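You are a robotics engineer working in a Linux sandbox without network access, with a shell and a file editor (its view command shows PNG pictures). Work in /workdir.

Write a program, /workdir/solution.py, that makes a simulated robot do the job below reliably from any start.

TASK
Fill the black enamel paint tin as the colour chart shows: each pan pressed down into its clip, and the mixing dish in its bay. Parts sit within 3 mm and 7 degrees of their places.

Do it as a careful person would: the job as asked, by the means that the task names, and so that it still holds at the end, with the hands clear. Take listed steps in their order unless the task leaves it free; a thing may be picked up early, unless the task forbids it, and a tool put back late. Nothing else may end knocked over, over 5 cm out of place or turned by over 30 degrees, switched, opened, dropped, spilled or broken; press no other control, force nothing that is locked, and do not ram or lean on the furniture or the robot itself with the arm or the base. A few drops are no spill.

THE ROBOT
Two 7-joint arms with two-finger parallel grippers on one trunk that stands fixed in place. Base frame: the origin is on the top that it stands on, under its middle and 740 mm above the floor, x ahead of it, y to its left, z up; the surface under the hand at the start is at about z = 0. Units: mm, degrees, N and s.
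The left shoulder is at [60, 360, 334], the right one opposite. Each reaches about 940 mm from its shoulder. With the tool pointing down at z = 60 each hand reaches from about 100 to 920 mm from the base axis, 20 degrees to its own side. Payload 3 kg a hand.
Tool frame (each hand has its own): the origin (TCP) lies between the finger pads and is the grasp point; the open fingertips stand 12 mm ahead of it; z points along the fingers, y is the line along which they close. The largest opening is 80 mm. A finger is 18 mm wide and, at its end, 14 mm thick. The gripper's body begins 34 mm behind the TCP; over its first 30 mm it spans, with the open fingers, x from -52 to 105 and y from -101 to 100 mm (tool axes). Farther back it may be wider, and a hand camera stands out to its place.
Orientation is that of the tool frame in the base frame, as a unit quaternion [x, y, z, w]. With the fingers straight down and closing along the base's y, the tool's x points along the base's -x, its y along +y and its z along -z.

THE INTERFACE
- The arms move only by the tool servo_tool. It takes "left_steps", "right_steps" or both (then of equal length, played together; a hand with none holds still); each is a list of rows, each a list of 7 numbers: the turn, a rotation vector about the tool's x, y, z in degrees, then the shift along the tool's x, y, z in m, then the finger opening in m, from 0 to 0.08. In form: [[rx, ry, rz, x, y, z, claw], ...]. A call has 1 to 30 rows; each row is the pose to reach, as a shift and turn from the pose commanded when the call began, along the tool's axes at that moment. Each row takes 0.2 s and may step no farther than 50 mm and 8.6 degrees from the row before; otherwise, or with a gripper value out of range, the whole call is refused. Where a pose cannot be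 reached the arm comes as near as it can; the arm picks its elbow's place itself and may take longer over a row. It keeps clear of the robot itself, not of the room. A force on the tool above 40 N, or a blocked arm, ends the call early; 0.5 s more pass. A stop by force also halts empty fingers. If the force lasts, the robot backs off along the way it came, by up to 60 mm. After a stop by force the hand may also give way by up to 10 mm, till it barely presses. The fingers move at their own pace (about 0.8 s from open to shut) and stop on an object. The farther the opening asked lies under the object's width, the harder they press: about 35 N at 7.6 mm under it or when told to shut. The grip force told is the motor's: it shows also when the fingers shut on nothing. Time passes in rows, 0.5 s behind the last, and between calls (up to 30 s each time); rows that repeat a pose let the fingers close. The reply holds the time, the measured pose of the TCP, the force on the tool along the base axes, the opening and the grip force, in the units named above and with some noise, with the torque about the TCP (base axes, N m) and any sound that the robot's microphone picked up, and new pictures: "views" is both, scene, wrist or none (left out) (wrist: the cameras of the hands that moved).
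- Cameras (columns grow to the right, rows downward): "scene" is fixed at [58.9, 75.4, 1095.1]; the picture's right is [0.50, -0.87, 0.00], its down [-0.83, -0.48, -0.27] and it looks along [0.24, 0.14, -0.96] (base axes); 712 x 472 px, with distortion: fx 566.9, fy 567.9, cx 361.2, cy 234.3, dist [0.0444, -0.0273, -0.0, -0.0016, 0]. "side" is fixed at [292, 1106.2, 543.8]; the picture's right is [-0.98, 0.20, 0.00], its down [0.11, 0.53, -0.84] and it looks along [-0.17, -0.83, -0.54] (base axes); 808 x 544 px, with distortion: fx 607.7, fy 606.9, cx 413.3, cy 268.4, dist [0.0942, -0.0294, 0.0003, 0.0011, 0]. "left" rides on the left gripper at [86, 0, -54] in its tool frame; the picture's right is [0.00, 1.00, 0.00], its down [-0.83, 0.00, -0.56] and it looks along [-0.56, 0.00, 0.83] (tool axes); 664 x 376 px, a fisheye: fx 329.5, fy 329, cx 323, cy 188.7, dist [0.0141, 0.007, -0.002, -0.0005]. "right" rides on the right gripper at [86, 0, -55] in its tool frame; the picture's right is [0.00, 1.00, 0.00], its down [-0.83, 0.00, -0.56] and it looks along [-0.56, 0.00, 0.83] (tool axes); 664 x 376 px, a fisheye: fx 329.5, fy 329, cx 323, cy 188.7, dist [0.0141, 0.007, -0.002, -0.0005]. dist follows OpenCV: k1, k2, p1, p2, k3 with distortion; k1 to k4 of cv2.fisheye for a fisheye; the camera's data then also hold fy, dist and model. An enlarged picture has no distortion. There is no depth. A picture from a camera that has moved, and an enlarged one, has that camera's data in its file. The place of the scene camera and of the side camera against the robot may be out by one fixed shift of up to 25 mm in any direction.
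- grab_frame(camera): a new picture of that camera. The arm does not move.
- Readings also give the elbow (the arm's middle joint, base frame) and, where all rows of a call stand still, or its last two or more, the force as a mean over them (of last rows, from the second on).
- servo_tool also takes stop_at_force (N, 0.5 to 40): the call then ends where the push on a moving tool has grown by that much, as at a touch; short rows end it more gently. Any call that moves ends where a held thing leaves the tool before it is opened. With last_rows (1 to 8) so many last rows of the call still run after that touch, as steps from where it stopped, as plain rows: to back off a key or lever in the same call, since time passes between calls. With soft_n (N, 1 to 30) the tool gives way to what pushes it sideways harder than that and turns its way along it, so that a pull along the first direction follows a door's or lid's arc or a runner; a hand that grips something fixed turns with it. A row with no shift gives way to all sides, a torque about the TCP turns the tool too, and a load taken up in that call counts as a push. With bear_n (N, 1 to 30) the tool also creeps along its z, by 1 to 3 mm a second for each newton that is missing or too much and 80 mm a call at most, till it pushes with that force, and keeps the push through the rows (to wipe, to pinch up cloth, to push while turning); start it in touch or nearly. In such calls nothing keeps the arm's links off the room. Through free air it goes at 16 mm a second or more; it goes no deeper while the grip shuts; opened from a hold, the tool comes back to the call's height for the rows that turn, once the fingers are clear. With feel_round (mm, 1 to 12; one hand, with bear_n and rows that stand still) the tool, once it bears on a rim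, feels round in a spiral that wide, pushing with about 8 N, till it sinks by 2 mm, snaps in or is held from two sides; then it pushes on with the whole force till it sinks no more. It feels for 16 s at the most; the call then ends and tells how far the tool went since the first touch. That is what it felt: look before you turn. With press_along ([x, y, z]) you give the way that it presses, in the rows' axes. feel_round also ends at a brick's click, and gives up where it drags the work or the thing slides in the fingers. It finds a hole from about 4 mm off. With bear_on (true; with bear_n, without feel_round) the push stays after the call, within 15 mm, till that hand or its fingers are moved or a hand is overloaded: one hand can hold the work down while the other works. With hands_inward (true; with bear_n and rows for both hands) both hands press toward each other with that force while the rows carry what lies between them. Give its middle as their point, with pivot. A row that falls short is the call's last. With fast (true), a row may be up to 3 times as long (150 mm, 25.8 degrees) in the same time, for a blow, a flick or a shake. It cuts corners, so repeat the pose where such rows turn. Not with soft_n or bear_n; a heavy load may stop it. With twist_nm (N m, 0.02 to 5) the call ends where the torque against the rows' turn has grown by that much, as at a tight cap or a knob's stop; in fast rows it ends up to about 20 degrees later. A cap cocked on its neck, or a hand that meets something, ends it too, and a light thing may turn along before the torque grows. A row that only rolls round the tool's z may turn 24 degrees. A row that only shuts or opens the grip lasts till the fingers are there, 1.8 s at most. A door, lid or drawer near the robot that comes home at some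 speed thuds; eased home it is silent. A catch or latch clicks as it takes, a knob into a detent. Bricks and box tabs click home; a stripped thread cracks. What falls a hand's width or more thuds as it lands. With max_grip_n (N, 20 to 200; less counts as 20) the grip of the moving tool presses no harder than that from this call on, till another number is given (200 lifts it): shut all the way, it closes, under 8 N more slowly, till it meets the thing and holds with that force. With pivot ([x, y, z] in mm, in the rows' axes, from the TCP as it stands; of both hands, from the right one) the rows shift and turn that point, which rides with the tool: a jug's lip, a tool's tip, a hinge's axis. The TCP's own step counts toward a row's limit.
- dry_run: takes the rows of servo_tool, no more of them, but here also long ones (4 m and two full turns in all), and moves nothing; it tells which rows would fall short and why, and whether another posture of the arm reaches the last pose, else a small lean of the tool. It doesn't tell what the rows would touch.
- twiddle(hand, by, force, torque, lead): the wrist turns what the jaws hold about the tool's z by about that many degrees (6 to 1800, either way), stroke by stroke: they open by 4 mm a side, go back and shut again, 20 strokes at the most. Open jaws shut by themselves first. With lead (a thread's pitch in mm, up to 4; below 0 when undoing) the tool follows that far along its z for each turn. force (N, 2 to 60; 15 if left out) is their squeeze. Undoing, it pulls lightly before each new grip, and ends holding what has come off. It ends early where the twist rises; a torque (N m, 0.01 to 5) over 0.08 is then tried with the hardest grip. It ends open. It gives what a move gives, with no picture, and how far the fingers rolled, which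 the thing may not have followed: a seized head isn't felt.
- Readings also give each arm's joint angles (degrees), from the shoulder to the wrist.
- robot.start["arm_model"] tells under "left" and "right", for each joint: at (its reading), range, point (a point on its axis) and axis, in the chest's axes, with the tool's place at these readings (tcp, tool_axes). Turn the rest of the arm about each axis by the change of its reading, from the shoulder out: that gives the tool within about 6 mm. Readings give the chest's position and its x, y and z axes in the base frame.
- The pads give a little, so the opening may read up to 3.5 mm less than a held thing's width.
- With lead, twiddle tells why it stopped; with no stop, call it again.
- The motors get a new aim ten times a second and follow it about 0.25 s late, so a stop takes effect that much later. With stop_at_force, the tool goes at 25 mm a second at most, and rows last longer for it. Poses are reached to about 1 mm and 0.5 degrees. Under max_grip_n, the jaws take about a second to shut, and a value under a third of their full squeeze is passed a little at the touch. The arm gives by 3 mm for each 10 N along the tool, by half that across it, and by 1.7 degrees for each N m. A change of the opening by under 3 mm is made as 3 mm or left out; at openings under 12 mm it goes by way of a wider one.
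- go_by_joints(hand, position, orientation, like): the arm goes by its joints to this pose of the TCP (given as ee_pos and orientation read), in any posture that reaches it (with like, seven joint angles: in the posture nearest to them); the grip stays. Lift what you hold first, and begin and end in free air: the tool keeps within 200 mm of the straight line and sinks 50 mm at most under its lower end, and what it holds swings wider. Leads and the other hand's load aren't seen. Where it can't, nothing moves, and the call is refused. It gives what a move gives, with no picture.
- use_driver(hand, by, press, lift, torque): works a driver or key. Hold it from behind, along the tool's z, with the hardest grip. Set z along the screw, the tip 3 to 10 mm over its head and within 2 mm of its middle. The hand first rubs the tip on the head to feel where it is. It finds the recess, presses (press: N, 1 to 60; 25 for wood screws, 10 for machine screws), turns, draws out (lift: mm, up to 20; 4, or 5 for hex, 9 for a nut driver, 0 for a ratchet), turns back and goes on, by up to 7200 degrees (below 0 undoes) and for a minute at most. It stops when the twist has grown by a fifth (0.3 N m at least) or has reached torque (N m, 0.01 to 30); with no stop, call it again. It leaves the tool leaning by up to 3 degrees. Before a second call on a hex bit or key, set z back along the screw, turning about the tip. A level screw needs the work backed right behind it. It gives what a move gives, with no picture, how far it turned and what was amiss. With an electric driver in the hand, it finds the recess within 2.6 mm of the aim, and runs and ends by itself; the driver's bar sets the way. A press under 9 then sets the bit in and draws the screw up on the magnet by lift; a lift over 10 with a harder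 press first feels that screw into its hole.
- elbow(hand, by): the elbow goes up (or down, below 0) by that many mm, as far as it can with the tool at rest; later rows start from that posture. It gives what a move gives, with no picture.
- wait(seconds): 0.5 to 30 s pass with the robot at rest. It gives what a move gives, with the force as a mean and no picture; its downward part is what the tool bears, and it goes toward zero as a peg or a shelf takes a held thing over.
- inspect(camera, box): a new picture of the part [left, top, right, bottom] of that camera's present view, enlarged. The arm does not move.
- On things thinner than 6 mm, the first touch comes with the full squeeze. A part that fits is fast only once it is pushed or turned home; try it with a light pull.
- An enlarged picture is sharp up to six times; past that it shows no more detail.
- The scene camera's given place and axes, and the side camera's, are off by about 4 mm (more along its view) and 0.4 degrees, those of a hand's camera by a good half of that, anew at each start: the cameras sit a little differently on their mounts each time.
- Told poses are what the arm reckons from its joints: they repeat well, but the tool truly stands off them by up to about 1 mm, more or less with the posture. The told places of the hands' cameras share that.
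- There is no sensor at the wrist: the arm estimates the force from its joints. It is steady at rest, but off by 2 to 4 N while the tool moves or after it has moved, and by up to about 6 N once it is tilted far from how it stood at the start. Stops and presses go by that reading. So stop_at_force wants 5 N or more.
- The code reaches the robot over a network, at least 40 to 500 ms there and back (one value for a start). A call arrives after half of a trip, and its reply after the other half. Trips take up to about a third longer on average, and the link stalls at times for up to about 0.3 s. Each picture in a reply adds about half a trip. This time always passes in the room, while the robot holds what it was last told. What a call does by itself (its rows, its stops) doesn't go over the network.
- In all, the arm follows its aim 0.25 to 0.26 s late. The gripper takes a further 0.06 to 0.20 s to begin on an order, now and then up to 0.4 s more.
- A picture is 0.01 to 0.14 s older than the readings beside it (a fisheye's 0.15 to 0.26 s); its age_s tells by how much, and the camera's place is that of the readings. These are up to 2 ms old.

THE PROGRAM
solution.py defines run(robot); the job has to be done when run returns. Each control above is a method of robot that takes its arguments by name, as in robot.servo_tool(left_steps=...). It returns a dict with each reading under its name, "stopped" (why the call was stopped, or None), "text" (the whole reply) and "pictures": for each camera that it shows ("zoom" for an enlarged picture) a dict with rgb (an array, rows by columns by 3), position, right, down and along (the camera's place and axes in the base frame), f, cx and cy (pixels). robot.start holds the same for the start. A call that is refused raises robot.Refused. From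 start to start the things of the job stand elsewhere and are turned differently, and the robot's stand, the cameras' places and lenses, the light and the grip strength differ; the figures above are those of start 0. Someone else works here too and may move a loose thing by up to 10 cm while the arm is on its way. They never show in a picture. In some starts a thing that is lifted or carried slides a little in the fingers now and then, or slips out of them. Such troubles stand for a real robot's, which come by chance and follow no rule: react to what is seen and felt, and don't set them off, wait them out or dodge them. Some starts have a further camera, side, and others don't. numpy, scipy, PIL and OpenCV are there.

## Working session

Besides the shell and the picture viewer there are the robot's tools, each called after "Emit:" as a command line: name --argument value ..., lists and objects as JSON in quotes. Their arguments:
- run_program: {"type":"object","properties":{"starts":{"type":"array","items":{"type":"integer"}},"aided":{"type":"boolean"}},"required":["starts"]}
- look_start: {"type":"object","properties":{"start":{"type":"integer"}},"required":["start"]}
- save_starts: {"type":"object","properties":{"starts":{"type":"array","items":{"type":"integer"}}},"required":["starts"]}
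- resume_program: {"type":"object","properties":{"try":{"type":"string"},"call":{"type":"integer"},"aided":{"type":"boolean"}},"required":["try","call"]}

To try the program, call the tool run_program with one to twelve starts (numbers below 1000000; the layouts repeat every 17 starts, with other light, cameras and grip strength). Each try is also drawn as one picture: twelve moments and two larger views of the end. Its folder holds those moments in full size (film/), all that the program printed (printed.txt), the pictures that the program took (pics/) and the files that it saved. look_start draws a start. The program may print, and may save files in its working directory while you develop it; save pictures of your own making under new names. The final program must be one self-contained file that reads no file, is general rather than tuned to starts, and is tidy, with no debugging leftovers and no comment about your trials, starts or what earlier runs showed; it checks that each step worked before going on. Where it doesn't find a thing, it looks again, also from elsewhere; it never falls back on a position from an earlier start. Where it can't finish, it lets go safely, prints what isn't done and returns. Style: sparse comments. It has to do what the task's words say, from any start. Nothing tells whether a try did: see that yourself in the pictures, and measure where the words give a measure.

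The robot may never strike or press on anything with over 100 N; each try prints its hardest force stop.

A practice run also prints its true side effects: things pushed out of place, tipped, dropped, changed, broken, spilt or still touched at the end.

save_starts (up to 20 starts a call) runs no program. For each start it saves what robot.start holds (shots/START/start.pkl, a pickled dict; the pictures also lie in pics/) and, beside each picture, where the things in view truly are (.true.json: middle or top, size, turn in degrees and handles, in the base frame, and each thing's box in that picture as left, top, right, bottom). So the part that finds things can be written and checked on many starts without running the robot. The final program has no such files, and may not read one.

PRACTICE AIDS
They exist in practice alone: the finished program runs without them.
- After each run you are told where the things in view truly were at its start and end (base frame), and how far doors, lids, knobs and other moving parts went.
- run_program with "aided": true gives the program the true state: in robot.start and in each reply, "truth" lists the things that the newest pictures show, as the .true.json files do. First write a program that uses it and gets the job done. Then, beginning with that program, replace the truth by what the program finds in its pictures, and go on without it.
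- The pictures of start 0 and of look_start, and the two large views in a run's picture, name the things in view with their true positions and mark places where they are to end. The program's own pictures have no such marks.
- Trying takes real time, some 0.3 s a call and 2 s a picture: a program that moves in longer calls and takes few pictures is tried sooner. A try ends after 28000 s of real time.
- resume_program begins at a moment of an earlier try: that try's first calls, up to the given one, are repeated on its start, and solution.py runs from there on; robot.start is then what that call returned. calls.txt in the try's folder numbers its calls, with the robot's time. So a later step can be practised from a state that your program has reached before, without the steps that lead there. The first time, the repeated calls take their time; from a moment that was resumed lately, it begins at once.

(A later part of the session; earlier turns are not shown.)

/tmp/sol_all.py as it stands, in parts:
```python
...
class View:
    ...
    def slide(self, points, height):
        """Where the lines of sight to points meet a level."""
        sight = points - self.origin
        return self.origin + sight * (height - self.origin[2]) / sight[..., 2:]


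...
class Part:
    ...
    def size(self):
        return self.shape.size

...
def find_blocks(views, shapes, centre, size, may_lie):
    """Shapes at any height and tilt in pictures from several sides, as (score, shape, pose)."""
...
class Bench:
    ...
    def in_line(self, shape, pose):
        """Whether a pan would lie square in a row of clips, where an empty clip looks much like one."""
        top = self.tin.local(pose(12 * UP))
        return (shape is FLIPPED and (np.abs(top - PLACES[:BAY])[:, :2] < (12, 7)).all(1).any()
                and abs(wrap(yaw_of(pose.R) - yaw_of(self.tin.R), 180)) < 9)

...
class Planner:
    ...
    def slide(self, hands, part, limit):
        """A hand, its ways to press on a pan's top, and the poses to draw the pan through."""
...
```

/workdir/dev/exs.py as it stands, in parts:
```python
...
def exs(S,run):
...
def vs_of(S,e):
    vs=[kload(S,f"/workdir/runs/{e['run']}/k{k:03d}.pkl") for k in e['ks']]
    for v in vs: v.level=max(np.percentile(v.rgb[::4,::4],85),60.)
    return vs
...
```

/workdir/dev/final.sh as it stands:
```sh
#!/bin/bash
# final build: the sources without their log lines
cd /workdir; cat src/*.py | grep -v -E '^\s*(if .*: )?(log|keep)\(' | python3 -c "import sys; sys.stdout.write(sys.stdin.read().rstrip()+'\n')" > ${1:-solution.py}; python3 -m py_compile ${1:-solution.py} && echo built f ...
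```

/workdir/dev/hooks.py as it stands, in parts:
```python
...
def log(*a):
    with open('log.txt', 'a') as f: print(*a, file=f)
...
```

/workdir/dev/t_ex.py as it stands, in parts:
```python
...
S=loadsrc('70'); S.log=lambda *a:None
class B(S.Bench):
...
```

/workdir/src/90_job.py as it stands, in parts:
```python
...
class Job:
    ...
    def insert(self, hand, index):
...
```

Emit:
run_program --starts '[0,1,2,4,6,7,9,13]'

```text
start 0: the program ran to its end; ended at 1103 s after 685 calls; force stops 0; side effects: none; picture: runs/035_start0/film.png
truly, at the start (base frame, mm): black enamel paint tin middle [301.0, 264.0, 11.0], turned -97.0 degrees; lemon watercolour pan middle [371.0, 437.0, 6.0], turned -129.0 degrees; orange watercolour pan middle [387.0, 541.0, 6.0], turned 117.0 degrees; scarlet watercolour pan middle [348.0, 63.0, 12.0], turned -91.0 degrees; rose watercolour pan middle [382.0, 592.0, 6.0], turned -86.0 degrees; violet watercolour pan middle [226.0, -80.0, 12.0], turned -26.0 degrees; cobalt watercolour pan middle [174.0, -173.0, 6.0], turned -64.0 degrees; sky watercolour pan middle [448.0, 95.0, 6.0], turned -129.0 degrees; teal watercolour pan middle [108.0, 605.0, 6.0], turned -154.0 degrees; lime watercolour pan middle [236.0, 562.0, 12.0], turned -33.0 degrees; forest watercolour pan middle [537.0, -60.0, 6.0], turned -81.0 degrees; ochre watercolour pan middle [258.0, 679.0, 6.0], turned 36.0 degrees; sienna watercolour pan middle [422.0, 441.0, 6.0], turned -78.0 degrees; maroon watercolour pan middle [83.0, -21.0, 6.0], turned -144.0 degrees; grey watercolour pan middle [229.0, 507.0, 12.0], turned -160.0 degrees; black watercolour pan middle [270.0, -196.0, 6.0], turned -174.0 degrees
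truly, at the end (base frame, mm): black enamel paint tin middle [301.0, 264.0, 11.0], turned -97.0 degrees; lemon watercolour pan middle [340.0, 369.0, 14.0], turned -97.0 degrees; orange watercolour pan middle [387.0, 541.0, 6.0], turned 117.0 degrees; scarlet watercolour pan middle [348.0, 63.0, 12.0], turned -91.0 degrees; rose watercolour pan middle [382.0, 592.0, 6.0], turned -86.0 degrees; violet watercolour pan middle [226.0, -80.0, 12.0], turned -26.0 degrees; cobalt watercolour pan middle [174.0, -173.0, 6.0], turned -64.0 degrees; sky watercolour pan middle [448.0, 95.0, 6.0], turned -129.0 degrees; teal watercolour pan middle [108.0, 605.0, 6.0], turned -154.0 degrees; lime watercolour pan middle [236.0, 562.0, 12.0], turned -33.0 degrees; forest watercolour pan middle [288.0, 352.0, 14.0], turned 83.0 degrees; ochre watercolour pan middle [258.0, 679.0, 6.0], turned 36.0 degrees; sienna watercolour pan middle [422.0, 441.0, 6.0], turned -78.0 degrees; maroon watercolour pan middle [83.0, -21.0, 6.0], turned -144.0 degrees; grey watercolour pan middle [276.0, 263.0, 14.0], turned 83.0 degrees; black watercolour pan middle [270.0, -196.0, 6.0], turned -174.0 degrees
upended pan 1 of the upper row [300. 550.   0.]
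upended pan 6 of the lower row [120. 510.   0.]
upended pan 2 of the lower row [480.  30.   0.]
doubt set() missing []

start 1: the program ran to its end; ended at 1127 s after 658 calls; force stops 0; side effects: none; picture: runs/035_start1/film.png
truly, at the start (base frame, mm): black enamel paint tin middle [310.0, 163.0, 11.0], turned -87.0 degrees; lemon watercolour pan middle [239.0, 487.0, 12.0], turned 144.0 degrees; orange watercolour pan middle [325.0, 447.0, 6.0], turned -82.0 degrees; scarlet watercolour pan middle [324.0, -33.0, 12.0], turned 146.0 degrees; rose watercolour pan middle [387.0, 419.0, 6.0], turned 94.0 degrees; violet watercolour pan middle [338.0, -261.0, 6.0], turned -116.0 degrees; cobalt watercolour pan middle [260.0, -268.0, 6.0], turned 32.0 degrees; sky watercolour pan middle [538.0, -36.0, 6.0], turned -130.0 degrees; teal watercolour pan middle [359.0, 569.0, 6.0], turned -137.0 degrees; lime watercolour pan middle [177.0, 396.0, 12.0], turned -26.0 degrees; forest watercolour pan middle [232.0, -128.0, 12.0], turned 17.0 degrees; ochre watercolour pan middle [236.0, 435.0, 12.0], turned -61.0 degrees; sienna watercolour pan middle [335.0, 403.0, 6.0], turned 79.0 degrees; maroon watercolour pan middle [122.0, 54.0, 6.0], turned -56.0 degrees; grey watercolour pan middle [196.0, 240.0, 6.0], turned -109.0 degrees; black watercolour pan middle [158.0, -205.0, 6.0], turned -12.0 degrees
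truly, at the end (base frame, mm): black enamel paint tin middle [310.0, 163.0, 11.0], turned -87.0 degrees; lemon watercolour pan middle [239.0, 487.0, 12.0], turned 144.0 degrees; orange watercolour pan middle [331.0, 250.0, 14.0], turned 93.0 degrees; scarlet watercolour pan middle [332.0, 228.0, 14.0], turned 93.0 degrees; rose watercolour pan middle [387.0, 419.0, 6.0], turned 94.0 degrees; violet watercolour pan middle [338.0, -261.0, 6.0], turned -116.0 degrees; cobalt watercolour pan middle [260.0, -268.0, 6.0], turned 32.0 degrees; sky watercolour pan middle [538.0, -36.0, 6.0], turned -130.0 degrees; teal watercolour pan middle [359.0, 569.0, 6.0], turned -137.0 degrees; lime watercolour pan middle [280.0, 270.0, 14.0], turned -87.0 degrees; forest watercolour pan middle [232.0, -128.0, 12.0], turned 17.0 degrees; ochre watercolour pan middle [236.0, 435.0, 12.0], turned -61.0 degrees; sienna watercolour pan middle [335.0, 403.0, 6.0], turned 79.0 degrees; maroon watercolour pan middle [122.0, 54.0, 6.0], turned -56.0 degrees; grey watercolour pan middle [196.0, 240.0, 6.0], turned -109.0 degrees; black watercolour pan middle [158.0, -205.0, 6.0], turned -12.0 degrees
upended pan 1 of the lower row [140. 170.   0.]
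upended pan 3 of the upper row [480. -90.   0.]
upended pan 2 of the upper row [432. 201.   4.]
A step failed (the part is not where it was); looking again.
doubt set() missing []

start 2: the program ran to its end; ended at 1087 s after 712 calls; force stops 0; side effects: none; picture: runs/035_start2/film.png
truly, at the start (base frame, mm): black enamel paint tin middle [273.0, 160.0, 11.0], turned -89.0 degrees; lemon watercolour pan middle [401.0, 548.0, 6.0], turned 1.0 degrees; orange watercolour pan middle [76.0, 468.0, 6.0], turned -76.0 degrees; scarlet watercolour pan middle [263.0, -131.0, 12.0], turned 26.0 degrees; rose watercolour pan middle [236.0, 499.0, 12.0], turned -103.0 degrees; violet watercolour pan middle [84.0, 104.0, 6.0], turned -73.0 degrees; cobalt watercolour pan middle [288.0, -55.0, 12.0], turned 151.0 degrees; sky watercolour pan middle [246.0, -23.0, 12.0], turned -95.0 degrees; teal watercolour pan middle [158.0, 102.0, 6.0], turned 9.0 degrees; lime watercolour pan middle [408.0, 342.0, 6.0], turned -137.0 degrees; forest watercolour pan middle [79.0, 36.0, 6.0], turned 87.0 degrees; ochre watercolour pan middle [113.0, 237.0, 6.0], turned -6.0 degrees; sienna watercolour pan middle [408.0, 400.0, 6.0], turned -10.0 degrees; maroon watercolour pan middle [180.0, -224.0, 6.0], turned -166.0 degrees; grey watercolour pan middle [305.0, 568.0, 6.0], turned -79.0 degrees; black watercolour pan middle [85.0, -49.0, 6.0], turned -37.0 degrees
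truly, at the end (base frame, mm): black enamel paint tin middle [273.0, 159.0, 11.0], turned -89.0 degrees; lemon watercolour pan middle [401.0, 548.0, 6.0], turned 1.0 degrees; orange watercolour pan middle [76.0, 468.0, 6.0], turned -76.0 degrees; scarlet watercolour pan middle [263.0, -131.0, 12.0], turned 26.0 degrees; rose watercolour pan middle [298.0, 201.0, 14.0], turned -89.0 degrees; violet watercolour pan middle [84.0, 104.0, 6.0], turned -73.0 degrees; cobalt watercolour pan middle [288.0, -55.0, 12.0], turned 151.0 degrees; sky watercolour pan middle [246.0, -23.0, 12.0], turned -95.0 degrees; teal watercolour pan middle [158.0, 102.0, 6.0], turned 9.0 degrees; lime watercolour pan middle [408.0, 342.0, 6.0], turned -137.0 degrees; forest watercolour pan middle [79.0, 36.0, 6.0], turned 87.0 degrees; ochre watercolour pan middle [247.0, 222.0, 14.0], turned -89.0 degrees; sienna watercolour pan middle [248.0, 200.0, 14.0], turned 91.0 degrees; maroon watercolour pan middle [180.0, -224.0, 6.0], turned -166.0 degrees; grey watercolour pan middle [305.0, 568.0, 6.0], turned -79.0 degrees; black watercolour pan middle [85.0, -49.0, 6.0], turned -37.0 degrees
upended pan 4 of the upper row [140. 490.   0.]
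upended pan 4 of the lower row [400. 430.   0.]
upended pan 3 of the lower row [397. 192.   4.]
A step failed (there is no room for the fingers); looking again.
doubt set() missing []

start 4: the program ran to its end; ended at 825 s after 498 calls; force stops 0; side effects: none; picture: runs/035_start4/film.png
truly, at the start (base frame, mm): black enamel paint tin middle [363.0, 17.0, 11.0], turned 7.0 degrees; lemon watercolour pan middle [477.0, 325.0, 6.0], turned 1.0 degrees; orange watercolour pan middle [110.0, 222.0, 6.0], turned -52.0 degrees; scarlet watercolour pan middle [310.0, -278.0, 12.0], turned 83.0 degrees; rose watercolour pan middle [397.0, 467.0, 6.0], turned 24.0 degrees; violet watercolour pan middle [369.0, -392.0, 6.0], turned 174.0 degrees; cobalt watercolour pan middle [243.0, -180.0, 12.0], turned -93.0 degrees; sky watercolour pan middle [469.0, -130.0, 6.0], turned -107.0 degrees; teal watercolour pan middle [317.0, 238.0, 12.0], turned -179.0 degrees; lime watercolour pan middle [264.0, 344.0, 12.0], turned -45.0 degrees; forest watercolour pan middle [178.0, -153.0, 6.0], turned 6.0 degrees; ochre watercolour pan middle [423.0, 312.0, 6.0], turned -150.0 degrees; sienna watercolour pan middle [410.0, 387.0, 6.0], turned -40.0 degrees; maroon watercolour pan middle [319.0, -229.0, 12.0], turned 17.0 degrees; grey watercolour pan middle [250.0, 492.0, 6.0], turned 81.0 degrees; black watercolour pan middle [147.0, 145.0, 6.0], turned -111.0 degrees
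truly, at the end (base frame, mm): black enamel paint tin middle [363.0, 17.0, 11.0], turned 6.0 degrees; lemon watercolour pan middle [477.0, 325.0, 6.0], turned 1.0 degrees; orange watercolour pan middle [110.0, 222.0, 6.0], turned -52.0 degrees; scarlet watercolour pan middle [310.0, -278.0, 12.0], turned 83.0 degrees; rose watercolour pan middle [397.0, 467.0, 6.0], turned 24.0 degrees; violet watercolour pan middle [342.0, 40.0, 14.0], turned -174.0 degrees; cobalt watercolour pan middle [243.0, -180.0, 12.0], turned -93.0 degrees; sky watercolour pan middle [469.0, -130.0, 6.0], turned -107.0 degrees; teal watercolour pan middle [317.0, 238.0, 12.0], turned -179.0 degrees; lime watercolour pan middle [258.0, -20.0, 14.0], turned -174.0 degrees; forest watercolour pan middle [178.0, -153.0, 6.0], turned 6.0 degrees; ochre watercolour pan middle [302.0, -15.0, 14.0], turned -174.0 degrees; sienna watercolour pan middle [410.0, 387.0, 6.0], turned -40.0 degrees; maroon watercolour pan middle [319.0, -229.0, 12.0], turned 17.0 degrees; grey watercolour pan middle [250.0, 492.0, 6.0], turned 81.0 degrees; black watercolour pan middle [147.0, 145.0, 6.0], turned -111.0 degrees
upended pan 1 of the lower row [300. 330.   0.]
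upended pan 5 of the upper row [ 320. -170.    0.]
upended pan 3 of the lower row [315. 137.   4.]
doubt set() missing []

start 6: the program ran to its end; ended at 1074 s after 710 calls; force stops 0; side effects: none; picture: runs/035_start6/film.png
truly, at the start (base frame, mm): black enamel paint tin middle [300.0, 202.0, 11.0], turned 165.0 degrees; lemon watercolour pan middle [406.0, 564.0, 6.0], turned 149.0 degrees; orange watercolour pan middle [419.0, 501.0, 6.0], turned 90.0 degrees; scarlet watercolour pan middle [283.0, -100.0, 12.0], turned 1.0 degrees; rose watercolour pan middle [339.0, 548.0, 6.0], turned -84.0 degrees; violet watercolour pan middle [252.0, -155.0, 12.0], turned 35.0 degrees; cobalt watercolour pan middle [362.0, -269.0, 6.0], turned -171.0 degrees; sky watercolour pan middle [158.0, -244.0, 6.0], turned -176.0 degrees; teal watercolour pan middle [249.0, 563.0, 6.0], turned 5.0 degrees; lime watercolour pan middle [121.0, 519.0, 6.0], turned 52.0 degrees; forest watercolour pan middle [181.0, -101.0, 6.0], turned 177.0 degrees; ochre watercolour pan middle [290.0, 500.0, 12.0], turned -165.0 degrees; sienna watercolour pan middle [419.0, 387.0, 6.0], turned -124.0 degrees; maroon watercolour pan middle [95.0, -145.0, 6.0], turned -156.0 degrees; grey watercolour pan middle [477.0, 303.0, 6.0], turned 20.0 degrees; black watercolour pan middle [467.0, 58.0, 6.0], turned 66.0 degrees
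truly, at the end (base frame, mm): black enamel paint tin middle [300.0, 202.0, 11.0], turned 165.0 degrees; lemon watercolour pan middle [399.0, 150.0, 14.0], turned -15.0 degrees; orange watercolour pan middle [419.0, 501.0, 6.0], turned 90.0 degrees; scarlet watercolour pan middle [283.0, -100.0, 12.0], turned 1.0 degrees; rose watercolour pan middle [339.0, 548.0, 6.0], turned -84.0 degrees; violet watercolour pan middle [252.0, -155.0, 12.0], turned 35.0 degrees; cobalt watercolour pan middle [362.0, -269.0, 6.0], turned -171.0 degrees; sky watercolour pan middle [268.0, 184.0, 14.0], turned 165.0 degrees; teal watercolour pan middle [249.0, 563.0, 6.0], turned 5.0 degrees; lime watercolour pan middle [121.0, 519.0, 6.0], turned 52.0 degrees; forest watercolour pan middle [181.0, -101.0, 6.0], turned 177.0 degrees; ochre watercolour pan middle [368.0, 210.0, 14.0], turned -15.0 degrees; sienna watercolour pan middle [419.0, 387.0, 6.0], turned -124.0 degrees; maroon watercolour pan middle [95.0, -145.0, 6.0], turned -156.0 degrees; grey watercolour pan middle [477.0, 303.0, 6.0], turned 20.0 degrees; black watercolour pan middle [467.0, 58.0, 6.0], turned 66.0 degrees
upended pan 1 of the upper row [400. 550.   0.]
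upended pan 7 of the upper row [ 220. -250.    0.]
upended pan 3 of the lower row [298.  72.   4.]
doubt set() missing []

start 7: the program ran to its end; ended at 985 s after 669 calls; force stops 0; side effects: none; picture: runs/035_start7/film.png
truly, at the start (base frame, mm): black enamel paint tin middle [214.0, -2.0, 11.0], turned 9.0 degrees; lemon watercolour pan middle [368.0, 274.0, 6.0], turned 128.0 degrees; orange watercolour pan middle [240.0, 410.0, 12.0], turned -83.0 degrees; scarlet watercolour pan middle [436.0, -52.0, 6.0], turned 173.0 degrees; rose watercolour pan middle [296.0, 286.0, 12.0], turned -118.0 degrees; violet watercolour pan middle [425.0, 10.0, 6.0], turned -39.0 degrees; cobalt watercolour pan middle [269.0, -127.0, 12.0], turned 122.0 degrees; sky watercolour pan middle [46.0, -152.0, 6.0], turned 24.0 degrees; teal watercolour pan middle [368.0, 375.0, 6.0], turned 72.0 degrees; lime watercolour pan middle [354.0, 199.0, 6.0], turned 86.0 degrees; forest watercolour pan middle [400.0, -334.0, 6.0], turned -7.0 degrees; ochre watercolour pan middle [390.0, 87.0, 6.0], turned 145.0 degrees; sienna watercolour pan middle [383.0, 148.0, 6.0], turned 90.0 degrees; maroon watercolour pan middle [172.0, -119.0, 6.0], turned -91.0 degrees; grey watercolour pan middle [296.0, 382.0, 12.0], turned -159.0 degrees; black watercolour pan middle [381.0, -184.0, 12.0], turned -113.0 degrees
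truly, at the end (base frame, mm): black enamel paint tin middle [214.0, -2.0, 11.0], turned 9.0 degrees; lemon watercolour pan middle [368.0, 274.0, 6.0], turned 128.0 degrees; orange watercolour pan middle [124.0, 8.0, 14.0], turned 9.0 degrees; scarlet watercolour pan middle [436.0, -52.0, 6.0], turned 173.0 degrees; rose watercolour pan middle [296.0, 286.0, 12.0], turned -118.0 degrees; violet watercolour pan middle [425.0, 10.0, 6.0], turned -39.0 degrees; cobalt watercolour pan middle [213.0, 23.0, 14.0], turned 9.0 degrees; sky watercolour pan middle [46.0, -152.0, 6.0], turned 24.0 degrees; teal watercolour pan middle [368.0, 375.0, 6.0], turned 72.0 degrees; lime watercolour pan middle [354.0, 199.0, 6.0], turned 86.0 degrees; forest watercolour pan middle [400.0, -334.0, 6.0], turned -7.0 degrees; ochre watercolour pan middle [390.0, 87.0, 6.0], turned 145.0 degrees; sienna watercolour pan middle [383.0, 148.0, 6.0], turned 90.0 degrees; maroon watercolour pan middle [172.0, -119.0, 6.0], turned -91.0 degrees; grey watercolour pan middle [296.0, 382.0, 12.0], turned -159.0 degrees; black watercolour pan middle [244.0, -23.0, 14.0], turned 9.0 degrees
upended pan 6 of the upper row [ 300. -170.    0.]
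upended pan 7 of the lower row [ 360. -230.    0.]
upended pan 2 of the upper row [240. 390.   0.]
A step failed (the left hand was stopped: stopped in row 3 (left hand): the held thing left the tool; the commanded pose is now the measured one); looking again.
doubt set() missing []

start 9: the program ran to its end; ended at 1079 s after 723 calls; force stops 0; side effects: none; picture: runs/035_start9/film.png
truly, at the start (base frame, mm): black enamel paint tin middle [310.0, 264.0, 11.0], turned -91.0 degrees; lemon watercolour pan middle [294.0, 507.0, 12.0], turned 6.0 degrees; orange watercolour pan middle [270.0, 679.0, 6.0], turned 164.0 degrees; scarlet watercolour pan middle [229.0, 29.0, 12.0], turned 82.0 degrees; rose watercolour pan middle [191.0, 218.0, 6.0], turned -121.0 degrees; violet watercolour pan middle [100.0, 106.0, 6.0], turned 95.0 degrees; cobalt watercolour pan middle [315.0, -1.0, 12.0], turned -153.0 degrees; sky watercolour pan middle [93.0, 8.0, 6.0], turned 28.0 degrees; teal watercolour pan middle [380.0, 515.0, 6.0], turned -33.0 degrees; lime watercolour pan middle [376.0, 447.0, 6.0], turned 13.0 degrees; forest watercolour pan middle [473.0, 66.0, 6.0], turned 28.0 degrees; ochre watercolour pan middle [481.0, 658.0, 6.0], turned -85.0 degrees; sienna watercolour pan middle [211.0, 522.0, 12.0], turned -15.0 degrees; maroon watercolour pan middle [400.0, -25.0, 12.0], turned 56.0 degrees; grey watercolour pan middle [298.0, 598.0, 12.0], turned 16.0 degrees; black watercolour pan middle [230.0, -24.0, 12.0], turned 169.0 degrees
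truly, at the end (base frame, mm): black enamel paint tin middle [310.0, 264.0, 11.0], turned -91.0 degrees; lemon watercolour pan middle [294.0, 507.0, 12.0], turned 6.0 degrees; orange watercolour pan middle [270.0, 679.0, 6.0], turned 164.0 degrees; scarlet watercolour pan middle [229.0, 29.0, 12.0], turned 82.0 degrees; rose watercolour pan middle [191.0, 218.0, 6.0], turned -121.0 degrees; violet watercolour pan middle [100.0, 106.0, 6.0], turned 95.0 degrees; cobalt watercolour pan middle [315.0, -1.0, 12.0], turned -153.0 degrees; sky watercolour pan middle [335.0, 238.0, 14.0], turned -91.0 degrees; teal watercolour pan middle [380.0, 515.0, 6.0], turned -33.0 degrees; lime watercolour pan middle [376.0, 447.0, 6.0], turned 13.0 degrees; forest watercolour pan middle [285.0, 350.0, 14.0], turned 89.0 degrees; ochre watercolour pan middle [481.0, 658.0, 6.0], turned -85.0 degrees; sienna watercolour pan middle [211.0, 522.0, 12.0], turned -15.0 degrees; maroon watercolour pan middle [285.0, 283.0, 14.0], turned -91.0 degrees; grey watercolour pan middle [298.0, 598.0, 12.0], turned 16.0 degrees; black watercolour pan middle [230.0, -24.0, 12.0], turned 169.0 degrees
upended pan 7 of the upper row [140.  30.   0.]
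upended pan 5 of the lower row [340.  50.   0.]
upended pan 2 of the lower row [460.  70.   0.]
doubt set() missing []

start 13: the program ran to its end; ended at 843 s after 528 calls; force stops 0; side effects: none; picture: runs/035_start13/film.png
truly, at the start (base frame, mm): black enamel paint tin middle [280.0, 147.0, 11.0], turned -90.0 degrees; lemon watercolour pan middle [372.0, 324.0, 6.0], turned -160.0 degrees; orange watercolour pan middle [384.0, 468.0, 6.0], turned 99.0 degrees; scarlet watercolour pan middle [91.0, -122.0, 6.0], turned -175.0 degrees; rose watercolour pan middle [244.0, 410.0, 12.0], turned -31.0 degrees; violet watercolour pan middle [389.0, -266.0, 6.0], turned 125.0 degrees; cobalt watercolour pan middle [303.0, -108.0, 12.0], turned 72.0 degrees; sky watercolour pan middle [179.0, -264.0, 6.0], turned 170.0 degrees; teal watercolour pan middle [260.0, 573.0, 6.0], turned -101.0 degrees; lime watercolour pan middle [435.0, 373.0, 6.0], turned 171.0 degrees; forest watercolour pan middle [256.0, -25.0, 12.0], turned -8.0 degrees; ochre watercolour pan middle [331.0, 549.0, 6.0], turned 9.0 degrees; sienna watercolour pan middle [107.0, 214.0, 6.0], turned 99.0 degrees; maroon watercolour pan middle [247.0, -133.0, 12.0], turned 0.0 degrees; grey watercolour pan middle [255.0, 351.0, 12.0], turned -64.0 degrees; black watercolour pan middle [73.0, -178.0, 6.0], turned -148.0 degrees
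truly, at the end (base frame, mm): black enamel paint tin middle [280.0, 147.0, 11.0], turned -90.0 degrees; lemon watercolour pan middle [372.0, 324.0, 6.0], turned -160.0 degrees; orange watercolour pan middle [384.0, 468.0, 6.0], turned 99.0 degrees; scarlet watercolour pan middle [91.0, -122.0, 6.0], turned -175.0 degrees; rose watercolour pan middle [305.0, 188.0, 14.0], turned 90.0 degrees; violet watercolour pan middle [389.0, -266.0, 6.0], turned 125.0 degrees; cobalt watercolour pan middle [303.0, -108.0, 12.0], turned 72.0 degrees; sky watercolour pan middle [179.0, -264.0, 6.0], turned 170.0 degrees; teal watercolour pan middle [306.0, 98.0, 14.0], turned -90.0 degrees; lime watercolour pan middle [435.0, 373.0, 6.0], turned 171.0 degrees; forest watercolour pan middle [256.0, -25.0, 12.0], turned -8.0 degrees; ochre watercolour pan middle [331.0, 549.0, 6.0], turned 9.0 degrees; sienna watercolour pan middle [107.0, 214.0, 6.0], turned 99.0 degrees; maroon watercolour pan middle [247.0, -133.0, 12.0], turned 0.0 degrees; grey watercolour pan middle [255.0, 142.0, 14.0], turned 90.0 degrees; black watercolour pan middle [73.0, -178.0, 6.0], turned -148.0 degrees
upended pan 6 of the lower row [280. 370.   0.]
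upended pan 4 of the upper row [380. 390.   0.]
upended pan 8 of the upper row [404. 116.   4.]
A step failed (the right arm was stopped: stopped (right hand): the held thing left the tool; the commanded pose is now the measured one); looking again.
doubt set() missing []
```

```bash
cd /workdir && for s in 0 1 2 4 6 7 9 13; do echo "--- $s"; grep -E "^(UPEND|== |TROUBLE|examine.*\()" runs/035_start$s/log.txt | sed -E 's/np\.(int|float)64//g; s/array//g; s/Grasp//; s/shift=0, depth=9, margin=8//; s/ +/ /g' | cut -c1-110; done
```

```text
--- 0
UPEND 0 [300. 550. 0.]
UPEND 13 [120. 510. 0.]
UPEND 9 [480. 30. 0.]
examine 3 [312. 565. 0.] (1.58, 12, ([300., 557., 5.]))
examine 3 [300. 557. 5.] (1.7, 12, ([300., 557., 6.]))
== roll left (spin=0, lean=(30), ) [12. 19. 30.] [300. 557.1 6.2] [300. 550. 5.]
== direct 0 left (spin=0, lean=30, shift=0, depth=5.2, margin=4.0) 18 [299. 560.2 6. ]
examine 3 [105. 487. 0.] (1.39, 12, ([123., 518., 0.]))
examine 3 [123. 518. 0.] (1.54, 12, ([123., 518., 0.]))
== roll left (spin=0, lean=(50), ) [12. 19. 30.] [122.6 517.9 0. ] [120. 510. 5.]
== direct 13 left (spin=0, lean=50, shift=0, depth=5.2, margin=4.0) 35 [120. 520.2 0. ]
examine 3 [540. 63. 0.] (1.3, 12, ([483., 24., 0.]))
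examine 3 [483. 24. 0.] (1.39, 12, ([483., 23., 0.]))
== roll left (spin=180, lean=(-5), ) [12. 19. 30.] [482.7 23. 0. ] [480. 10. 5.]
== direct 9 right (spin=0, lean=10, shift=0, depth=5.2, margin=4.0) 10 [475. 2.2 0. ]
--- 1
UPEND 8 [140. 170. 0.]
UPEND 2 [480. -90. 0.]
UPEND 1 [432. 201. 4.]
examine 3 [342. 105. 0.] (0.96, 12, ([427., 207., 12.]))
examine 3 [427. 207. 12.] (1.03, 12, ([427., 207., 13.]))
== stage None right (spin=270, lean=0, shift=0, depth=5.2, margin=8) -1 [427.1 207.3 12.8] [420. 350. 0.]
examine 3 [420. 350. 0.] (1.35, 12, ([419., 350., 0.]))
== roll right (spin=180, lean=(-15), ) [12. 19. 30.] [419.4 349.6 0. ] [420. 350. 5.]
== direct 1 right (spin=0, lean=0, shift=0, depth=5.2, margin=4.0) 7 [412.1 345. 0. ]
examine 3 [248. 87. 0.] (1.11, 12, ([143., 165., 0.]))
examine 3 [143. 165. 0.] (1.3, 12, ([143., 164., 0.]))
== roll right (spin=180, lean=(-5), ) [12. 19. 30.] [143.2 164.2 0. ] [140. 170. 5.]
== direct 8 right (spin=180, lean=10, shift=0, depth=5.2, margin=4.0) 11 [146.6 174.2 0. ]
examine 3 [ 442. -183. 0.] (1.18, 12, ([484., -96., 0.]))
examine 3 [484. -96. 0.] (1.43, 12, ([484., -96., 0.]))
== roll right (spin=180, lean=(-5), ) [12. 19. 30.] [484.2 -96.4 0. ] [480. -90. 5.]
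== direct 2 right (spin=0, lean=0, shift=0, depth=5.2, margin=4.0) 3 [475.1 -83.6 0. ]
TROUBLE the part is not where it was 
== direct 2 right (spin=0, lean=0, shift=0, depth=5.2, margin=4.0) 3 [ 546.9 -130.3 0. ]
--- 2
UPEND 3 [140. 490. 0.]
UPEND 11 [400. 430. 0.]
UPEND 10 [397. 192. 4.]
examine 3 [392. 160. 0.] (1.35, 19, ([398., 179., 9.]))
examine 3 [398. 179. 9.] (1.32, 19, ([398., 180., 10.]))
== stage None right (spin=90, lean=0, shift=0, depth=3.0, margin=8) 3 [398.1 179.6 9.9] [140. 190. 0.]
== direct 10 right (spin=0, lean=10, shift=0, depth=5.2, margin=4.0) 16 [140. 190. 0.]
TROUBLE there is no room for the fingers 
== direct 10 right (spin=180, lean=-20, shift=0, depth=5.2, margin=4.0) 13 [139.6 190.1 0. ]
examine 3 [472. 473. 0.] (1.18, 12, ([394., 426., 0.]))
examine 3 [394. 426. 0.] (1.3, 12, ([394., 426., 0.]))
== roll left (spin=180, lean=(-5), ) [12. 19. 30.] [393.6 425.7 0. ] [400. 430. 5.]
== direct 11 left (spin=180, lean=30, shift=0, depth=5.2, margin=4.0) 15 [404.9 438.8 0. ]
examine 3 [130. 533. 0.] (1.04, 12, ([144., 494., 0.]))
examine 3 [144. 494. 0.] (1.21, 12, ([143., 495., 0.]))
== roll left (spin=0, lean=(50), ) [12. 19. 30.] [143.3 494.7 0. ] [140. 490. 5.]
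== stage 3 left (spin=270, lean=50, shift=0, depth=5.2, margin=4.0) 22 [142.1 492.8 0. ] [260. 390. 0.]
== direct 3 left (spin=180, lean=45, shift=0, depth=5.2, margin=4.0) 23 [260.2 390.5 6. ]
--- 4
UPEND 8 [300. 330. 0.]
UPEND 4 [ 320. -170. 0.]
UPEND 10 [315. 137. 4.]
examine 3 [298. 40. 0.] (1.07, 12, ([328., 115., 13.]))
examine 3 [328. 115. 13.] (1.1, 12, ([328., 115., 13.]))
== stage None right (spin=180, lean=0, shift=0, depth=5.2, margin=8) -1 [327.9 115.3 13.2] [160. 50. 0.]
examine 3 [160. 50. 0.] (1.47, 12, ([160., 50., 0.]))
== roll right (spin=180, lean=(-5), ) [12. 19. 30.] [160.2 49.5 0.4] [160. 50. 5.]
== direct 10 right (spin=0, lean=10, shift=0, depth=5.2, margin=4.0) 3 [165.6 39.6 0. ]
examine 3 [ 325. -135. 0.] (1.48, 12, ([ 328., -171., 6.]))
examine 3 [ 328. -171. 6.] (1.69, 12, ([ 328., -171., 6.]))
== roll right (spin=180, lean=(-15), ) [12. 19. 30.] [ 327.8 -171.5 5.7] [ 320. -170. 5.]
== direct 4 right (spin=0, lean=10, shift=0, depth=5.2, margin=4.0) 7 [ 320.2 -155.5 6. ]
examine 3 [324. 253. 0.] (1.35, 12, ([306., 331., 7.]))
examine 3 [306. 331. 7.] (1.51, 12, ([306., 331., 8.]))
== roll left (spin=0, lean=(30), ) [12. 19. 30.] [306.2 330.8 8.1] [300. 330. 5.]
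== direct 8 right (spin=0, lean=0, shift=0, depth=5.2, margin=4.0) 7 [307.2 328.7 6. ]
--- 6
UPEND 0 [400. 550. 0.]
UPEND 6 [ 220. -250. 0.]
UPEND 10 [298. 72. 4.]
examine 3 [329. 29. 0.] (1.0, 12, ([305., 70., 12.]))
examine 3 [305. 70. 12.] (1.14, 12, ([305., 70., 13.]))
== stage None right (spin=0, lean=0, shift=0, depth=5.2, margin=8) -2 [304.8 69.5 12.5] [260. -50. 0.]
examine 3 [260. -50. 6.] (1.58, 12, ([260., -50., 5.]))
== roll right (spin=180, lean=(-5), ) [12. 19. 30.] [260.3 -50.1 5.2] [260. -50. 5.]
== direct 10 right (spin=0, lean=10, shift=0, depth=5.2, margin=4.0) 3 [252.5 -46.4 6. ]
examine 3 [ 248. -143. 0.] (1.32, 12, ([ 225., -245., 0.]))
examine 3 [ 225. -245. 0.] (1.6, 12, ([ 225., -245., 0.]))
== roll right (spin=0, lean=(50), ) [12. 19. 30.] [ 225.4 -245.2 0. ] [ 220. -250. 5.]
== direct 6 right (spin=0, lean=40, shift=0, depth=5.2, margin=4.0) 22 [ 220.2 -240.9 0. ]
examine 3 [467. 475. 0.] (1.32, 12, ([408., 548., 1.]))
examine 3 [408. 548. 1.] (1.44, 12, ([407., 548., 1.]))
== roll left (spin=0, lean=(30), ) [12. 19. 30.] [407.4 547.5 0.7] [400. 550. 5.]
== direct 0 left (spin=180, lean=10, shift=-3, depth=5.2, margin=4.0) 22 [404. 542.3 0. ]
--- 7
UPEND 5 [ 300. -170. 0.]
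UPEND 14 [ 360. -230. 0.]
UPEND 1 [240. 390. 0.]
examine 3 [ 255. -134. 0.] (1.41, 12, ([ 305., -175., 6.]))
examine 3 [ 305. -175. 6.] (1.58, 12, ([ 305., -175., 6.]))
== roll right (spin=0, lean=(30), ) [12. 19. 30.] [ 305.4 -174.8 6.1] [ 300. -190. 5.]
== direct 5 right (spin=0, lean=10, shift=0, depth=5.2, margin=4.0) 17 [ 307.8 -185. 6. ]
examine 3 [ 314. -126. 0.] (1.28, 12, ([ 367., -229., 6.]))
examine 3 [ 367. -229. 6.] (1.61, 12, ([ 368., -229., 7.]))
== roll right (spin=180, lean=(-15), ) [12. 19. 30.] [ 367.6 -229.4 6.9] [ 340. -210. 5.]
== direct 14 right (spin=180, lean=10, shift=0, depth=5.2, margin=4.0) 11 [ 348.4 -204.5 6. ]
examine 3 [319. 331. 0.] (1.53, 12, ([246., 392., 9.]))
examine 3 [246. 392. 9.] (1.71, 12, ([245., 393., 9.]))
== roll left (spin=0, lean=(50), ) [12. 19. 30.] [245.1 393.2 8.9] [240. 390. 5.]
TROUBLE the left hand was stopped: stopped in row 3 (left hand): the held thing left the tool; the commanded p
examine 3 [267. 405. 76.] (1.16, 12, ([262., 403., 5.]))
examine 3 [262. 403. 5.] (1.44, 12, ([261., 401., 8.]))
== roll right (spin=180, lean=(-5), ) [12. 19. 30.] [260.7 401.3 8.1] [240. 390. 5.]
== direct 1 right (spin=0, lean=0, shift=-3, depth=5.2, margin=4.0) 31 [251.5 383.4 6. ]
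--- 9
UPEND 6 [140. 30. 0.]
UPEND 12 [340. 50. 0.]
UPEND 9 [460. 70. 0.]
examine 3 [329. 29. 0.] (1.44, 12, ([345., 47., 6.]))
examine 3 [345. 47. 6.] (1.63, 12, ([345., 46., 6.]))
== roll right (spin=180, lean=(-5), ) [12. 19. 30.] [345.4 46.4 6.2] [340. 50. 5.]
== direct 12 right (spin=0, lean=0, shift=0, depth=5.2, margin=4.0) 4 [352.3 56.2 6. ]
examine 3 [514. 104. 0.] (1.25, 12, ([461., 63., 0.]))
examine 3 [461. 63. 0.] (1.47, 12, ([461., 63., 0.]))
== roll left (spin=0, lean=(30), ) [12. 19. 30.] [461. 62.8 0.3] [460. 70. 5.]
== stage 9 left (spin=270, lean=0, shift=0, depth=5.2, margin=4.0) 1 [449.1 70.2 0. ] [460. 90. 0.]
== direct 9 left (spin=180, lean=50, shift=0, depth=5.2, margin=4.0) 31 [460. 90.5 0. ]
examine 3 [241. 50. 0.] (1.35, 12, ([144., 36., 0.]))
examine 3 [144. 36. 0.] (1.5, 12, ([144., 35., 0.]))
== roll right (spin=180, lean=(-15), ) [12. 19. 30.] [143.9 35.2 0.2] [140. 30. 5.]
== direct 6 right (spin=180, lean=10, shift=0, depth=5.2, margin=4.0) 6 [145.8 38.1 0. ]
--- 13
UPEND 13 [280. 370. 0.]
UPEND 3 [380. 390. 0.]
UPEND 7 [404. 116. 4.]
examine 3 [243. 272. 0.] (1.18, 12, ([288., 366., 11.]))
examine 3 [288. 366. 11.] (1.52, 12, ([287., 369., 5.]))
== roll right (spin=180, lean=(-15), ) [12. 19. 30.] [286.9 369.2 5.5] [260. 390. 5.]
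TROUBLE the right arm was stopped: stopped (right hand): the held thing left the tool; the commanded pose is n
examine 3 [300. 367. 62.] (1.46, 12, ([304., 390., 6.]))
examine 3 [304. 390. 6.] (1.57, 12, ([304., 390., 6.]))
== roll left (spin=180, lean=(-15), ) [12. 30. 19.] [304.4 389.9 5.8] [260. 390. 5.]
== direct 13 right (spin=0, lean=10, shift=0, depth=5.2, margin=4.0) 10 [271.2 389.8 6. ]
examine 3 [309. 207. 0.] (0.98, 12, ([402., 109., 13.]))
examine 3 [402. 109. 13.] (0.96, 12, ([402., 109., 12.]))
== stage None right (spin=90, lean=0, shift=0, depth=5.2, margin=8) -2 [401.9 109. 12.3] [480. -50. 0.]
examine 3 [480. -50. 0.] (1.29, 12, ([480., -50., 0.]))
== roll right (spin=180, lean=(-5), ) [12. 19. 30.] [479.9 -50. 0.1] [480. -50. 5.]
== direct 7 right (spin=0, lean=-10, shift=0, depth=5.2, margin=4.0) 4 [473.3 -45.5 0. ]
examine 3 [446. 267. 0.] (1.18, 12, ([384., 394., 1.]))
examine 3 [384. 394. 1.] (1.2, 12, ([384., 395., 1.]))
== roll left (spin=180, lean=(-15), ) [12. 19. 30.] [384.2 395.1 1. ] [380. 390. 5.]
== direct 3 right (spin=180, lean=10, shift=0, depth=5.2, margin=4.0) 8 [387.4 385.2 0. ]
```

```bash
cd /workdir && cat > dev/t_fp.py <<'E'
import sys; sys.path.insert(0,'/workdir/dev')
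from t_ex import *
def job2(e):
    vs=vs_of(S,e); b=B(e)
    if len(vs)<2: return []
    spot=np.mean([v.slide(v.origin+v.axes[:,2],10) for v in vs],0)
    out=[]
    for shapes in ([S.FLIPPED,S.TIPPED],S.TUMBLED):
        f=S.find_blocks(vs,shapes,spot,280,b.may_lie)
        out.append(sorted([(round(float(sc-0.1*b.in_line(sh,p)),2),int(sh.size[2]),p.centre.round().tolist()) for sc,sh,p in f],key=lambda c:-c[0]))
    return out
if __name__=='__main__':
    runs=[r.split('/')[-2] for r in sorted(glob.glob('/workdir/runs/02[678]_*/log.txt')+glob.glob('/workdir/runs/03[012]_*/log.txt'))]
    E=[e for r in runs for e in exs(S,r)]
    for e in E: e['filled']=[k for k in e['filled'] if k is not None]
    print(len(E)); E=E[::2]
    with Pool(2) as P: R=P.map(job2,E,1)
    pickle.dump([(e['run'],e['line'],e['ks'],r) for e,r in zip(E,R)],open('/tmp/fp.pkl','wb'))
    for e,r in zip(E,R):
        if not r: continue
        a,b=r; up=[c for c in b if c[1]==30 and c[0]>0.75]
        lost=[c for c in a if c[0]>0.85 and c not in b]
        if up or lost: print(e['run'],e['line'],'UP',up[:2],'best',b[:1],'LOST',lost)
E
time python3 dev/t_fp.py 2>&1 | tail -40
```

```text
Still running in the background as job /tmp/bash_jobs.1000/6aecdaeee2dd (pid 9495).
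```

```bash
ps aux | grep t_fp | head -5; cat /tmp/bash_jobs.1000/6aecdaeee2dd/stdout | tail; free -m; cat /workdir/runs/02[678]_*/log.txt /workdir/runs/03[012]_*/log.txt | grep -c "^examine"
```

```text
agent     9727  0.0  0.0   4320  2652 ?        S    00:38   0:00 grep t_fp
               total        used        free      shared  buff/cache   available
Mem:            3984         552        2875          13         829        3432
Swap:              0           0           0
719
```

```bash
cut -c1-220 /tmp/bash_jobs.1000/6aecdaeee2dd/stdout
```

```text
719
026_start11 543 UP [(0.76, 30, [283.0, 231.0, 2.0])] best [(1.33, 12, [408.0, 18.0, 8.0])] LOST []
026_start11 1428 UP [(0.8, 30, [354.0, 89.0, 7.0])] best [(0.8, 30, [354.0, 89.0, 7.0])] LOST []
026_start2 1303 UP [(0.91, 30, [152.0, 280.0, -2.0])] best [(1.42, 19, [147.0, 281.0, -0.0])] LOST []
026_start4 789 UP [(0.83, 30, [140.0, 163.0, 7.0])] best [(1.52, 19, [138.0, 171.0, -2.0])] LOST []
026_start8 610 UP [(0.79, 30, [278.0, 255.0, 4.0])] best [(1.07, 12, [280.0, 252.0, 12.0])] LOST []
026_start8 804 UP [(0.92, 30, [255.0, 182.0, 23.0])] best [(1.46, 12, [243.0, 242.0, 7.0])] LOST []
026_start8 1567 UP [] best [(1.42, 12, [74.0, 212.0, -3.0])] LOST [(0.89, 12, [78.0, 213.0, 1.0])]
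027_start15 647 UP [(0.79, 30, [161.0, 195.0, -6.0])] best [(1.34, 19, [160.0, 189.0, 5.0])] LOST []
027_start16 2112 UP [(0.82, 30, [256.0, 94.0, 19.0])] best [(0.82, 30, [256.0, 94.0, 19.0])] LOST []
027_start7 307 UP [(0.91, 30, [218.0, 326.0, -2.0]), (0.83, 30, [218.0, 326.0, -1.0])] best [(1.53, 12, [295.0, 286.0, 7.0])] LOST []
028_start111 603 UP [(0.9, 30, [289.0, 582.0, -7.0])] best [(1.61, 12, [210.0, 523.0, 4.0])] LOST []
```

```bash
cd /workdir && dev/final.sh && cp solution.py /tmp/final_036.py && rm -rf /tmp/src_036 && cp -r src /tmp/src_036 && diff /tmp/final_033.py solution.py; grep -nE "\blog\(|keep\(|pickle|traceback|open\(" solution.py | grep -v np.log; awk 'length>120' solution.py | wc -l; ls runs | sed 's/.*start//' | sort -n | uniq | awk '$1>184' | tr '\n' ' '
```

```text
built final
531c531,532
<     return Shape(outline(size[2] * UP, size - 0.25, trim=1) + outline(0 * UP, size - 0.25, facing=1, trim=1), 10, size)
---
>     edges = outline(size[2] * UP, size - 0.25, trim=1) + outline(0 * UP, size - 0.25, facing=1, trim=1)
>     return Shape(edges, size[1] / 3, size)
557,558c558,559
< # A pan that lies paint down, and one on its side with the paint toward its x.
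< FLIPPED, TIPPED = block(PAN_SIZE), block(PAN_SIZE[::-1])
---
> # A pan that lies paint down, and one on its side or on its end with the paint toward its x.
> TUMBLED = FLIPPED, TIPPED, UPENDED = block(PAN_SIZE), block(PAN_SIZE[::-1]), block(PAN_SIZE[[2, 0, 1]])
712,713c713,714
< def paint_side(views, pose):
<     """1 if a tipped pan's paint seems to face its x, else -1."""
---
> def paint_side(views, size, pose):
>     """1 if the paint of a pan on its side or end seems to face its x, else -1."""
716c717
<         wall = Pose(pose([6 * side, 0, 9.5]), pose.R @ turn('y', 90 * side))
---
>         wall = Pose(pose(size / 2 * [side, 0, 1]), pose.R @ turn('y', 90 * side))
718c719,720
<             face, top = patch(view, wall, 0 * UP, (9, 22)), patch(view, pose, 19 * UP, (8, 24))
---
>             face = patch(view, wall, 0 * UP, (size[2] - 10, size[1] - 8))
>             top = patch(view, pose, size[2] * UP, size[:2] - (4, 6))
1248c1250
<         shapes = [DISH] * (BAY in lacking) + [FLIPPED, TIPPED] * bool(lacking - {BAY})
---
>         shapes = [DISH] * (BAY in lacking) + [*TUMBLED] * bool(lacking - {BAY})
1261c1263
<         if shape is TIPPED:
---
>         if shape in (TIPPED, UPENDED):
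1263,1264c1265,1266
<                      if part.shape is TIPPED and norm(part.pose.centre - pose.centre) < 30]
<             pose = pose.moved(spin=180 * ((known[0] if known else paint_side(views, pose)) < 0))
---
>                      if part.shape is shape and norm(part.pose.centre - pose.centre) < 30]
>             pose = pose.moved(spin=180 * ((known[0] if known else paint_side(views, shape.size, pose)) < 0))
1291c1293
<             if self.is_short() and self.is_inside(spot, 90):
---
>             if self.is_short() and self.is_inside(spot, 170):
1424c1426
<     tilt, depth = (55, 9) if part.shape is TIPPED else (75, 6.5)
---
>     tilt, depth = (75, 6.5) if part.shape is FLIPPED else (55, 9)
1686c1688,1689
<         part.pose = Pose(pose.centre, turn('z', yaw_of(pose.R)))
---
>         middle = part.size[2] / 2 * UP
>         part.pose = Pose(pose(middle) - middle, turn('z', yaw_of(pose.R)))
1835c1838
<         for hand in hands if part.shape in (FLIPPED, TIPPED) and self.planner.is_clear(part) else ():
---
>         for hand in hands if part.shape in TUMBLED and self.planner.is_clear(part) else ():
0
1007 3321 5150 7789 20418 47113 61234 88012 90210 123457 345679 777001 
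```

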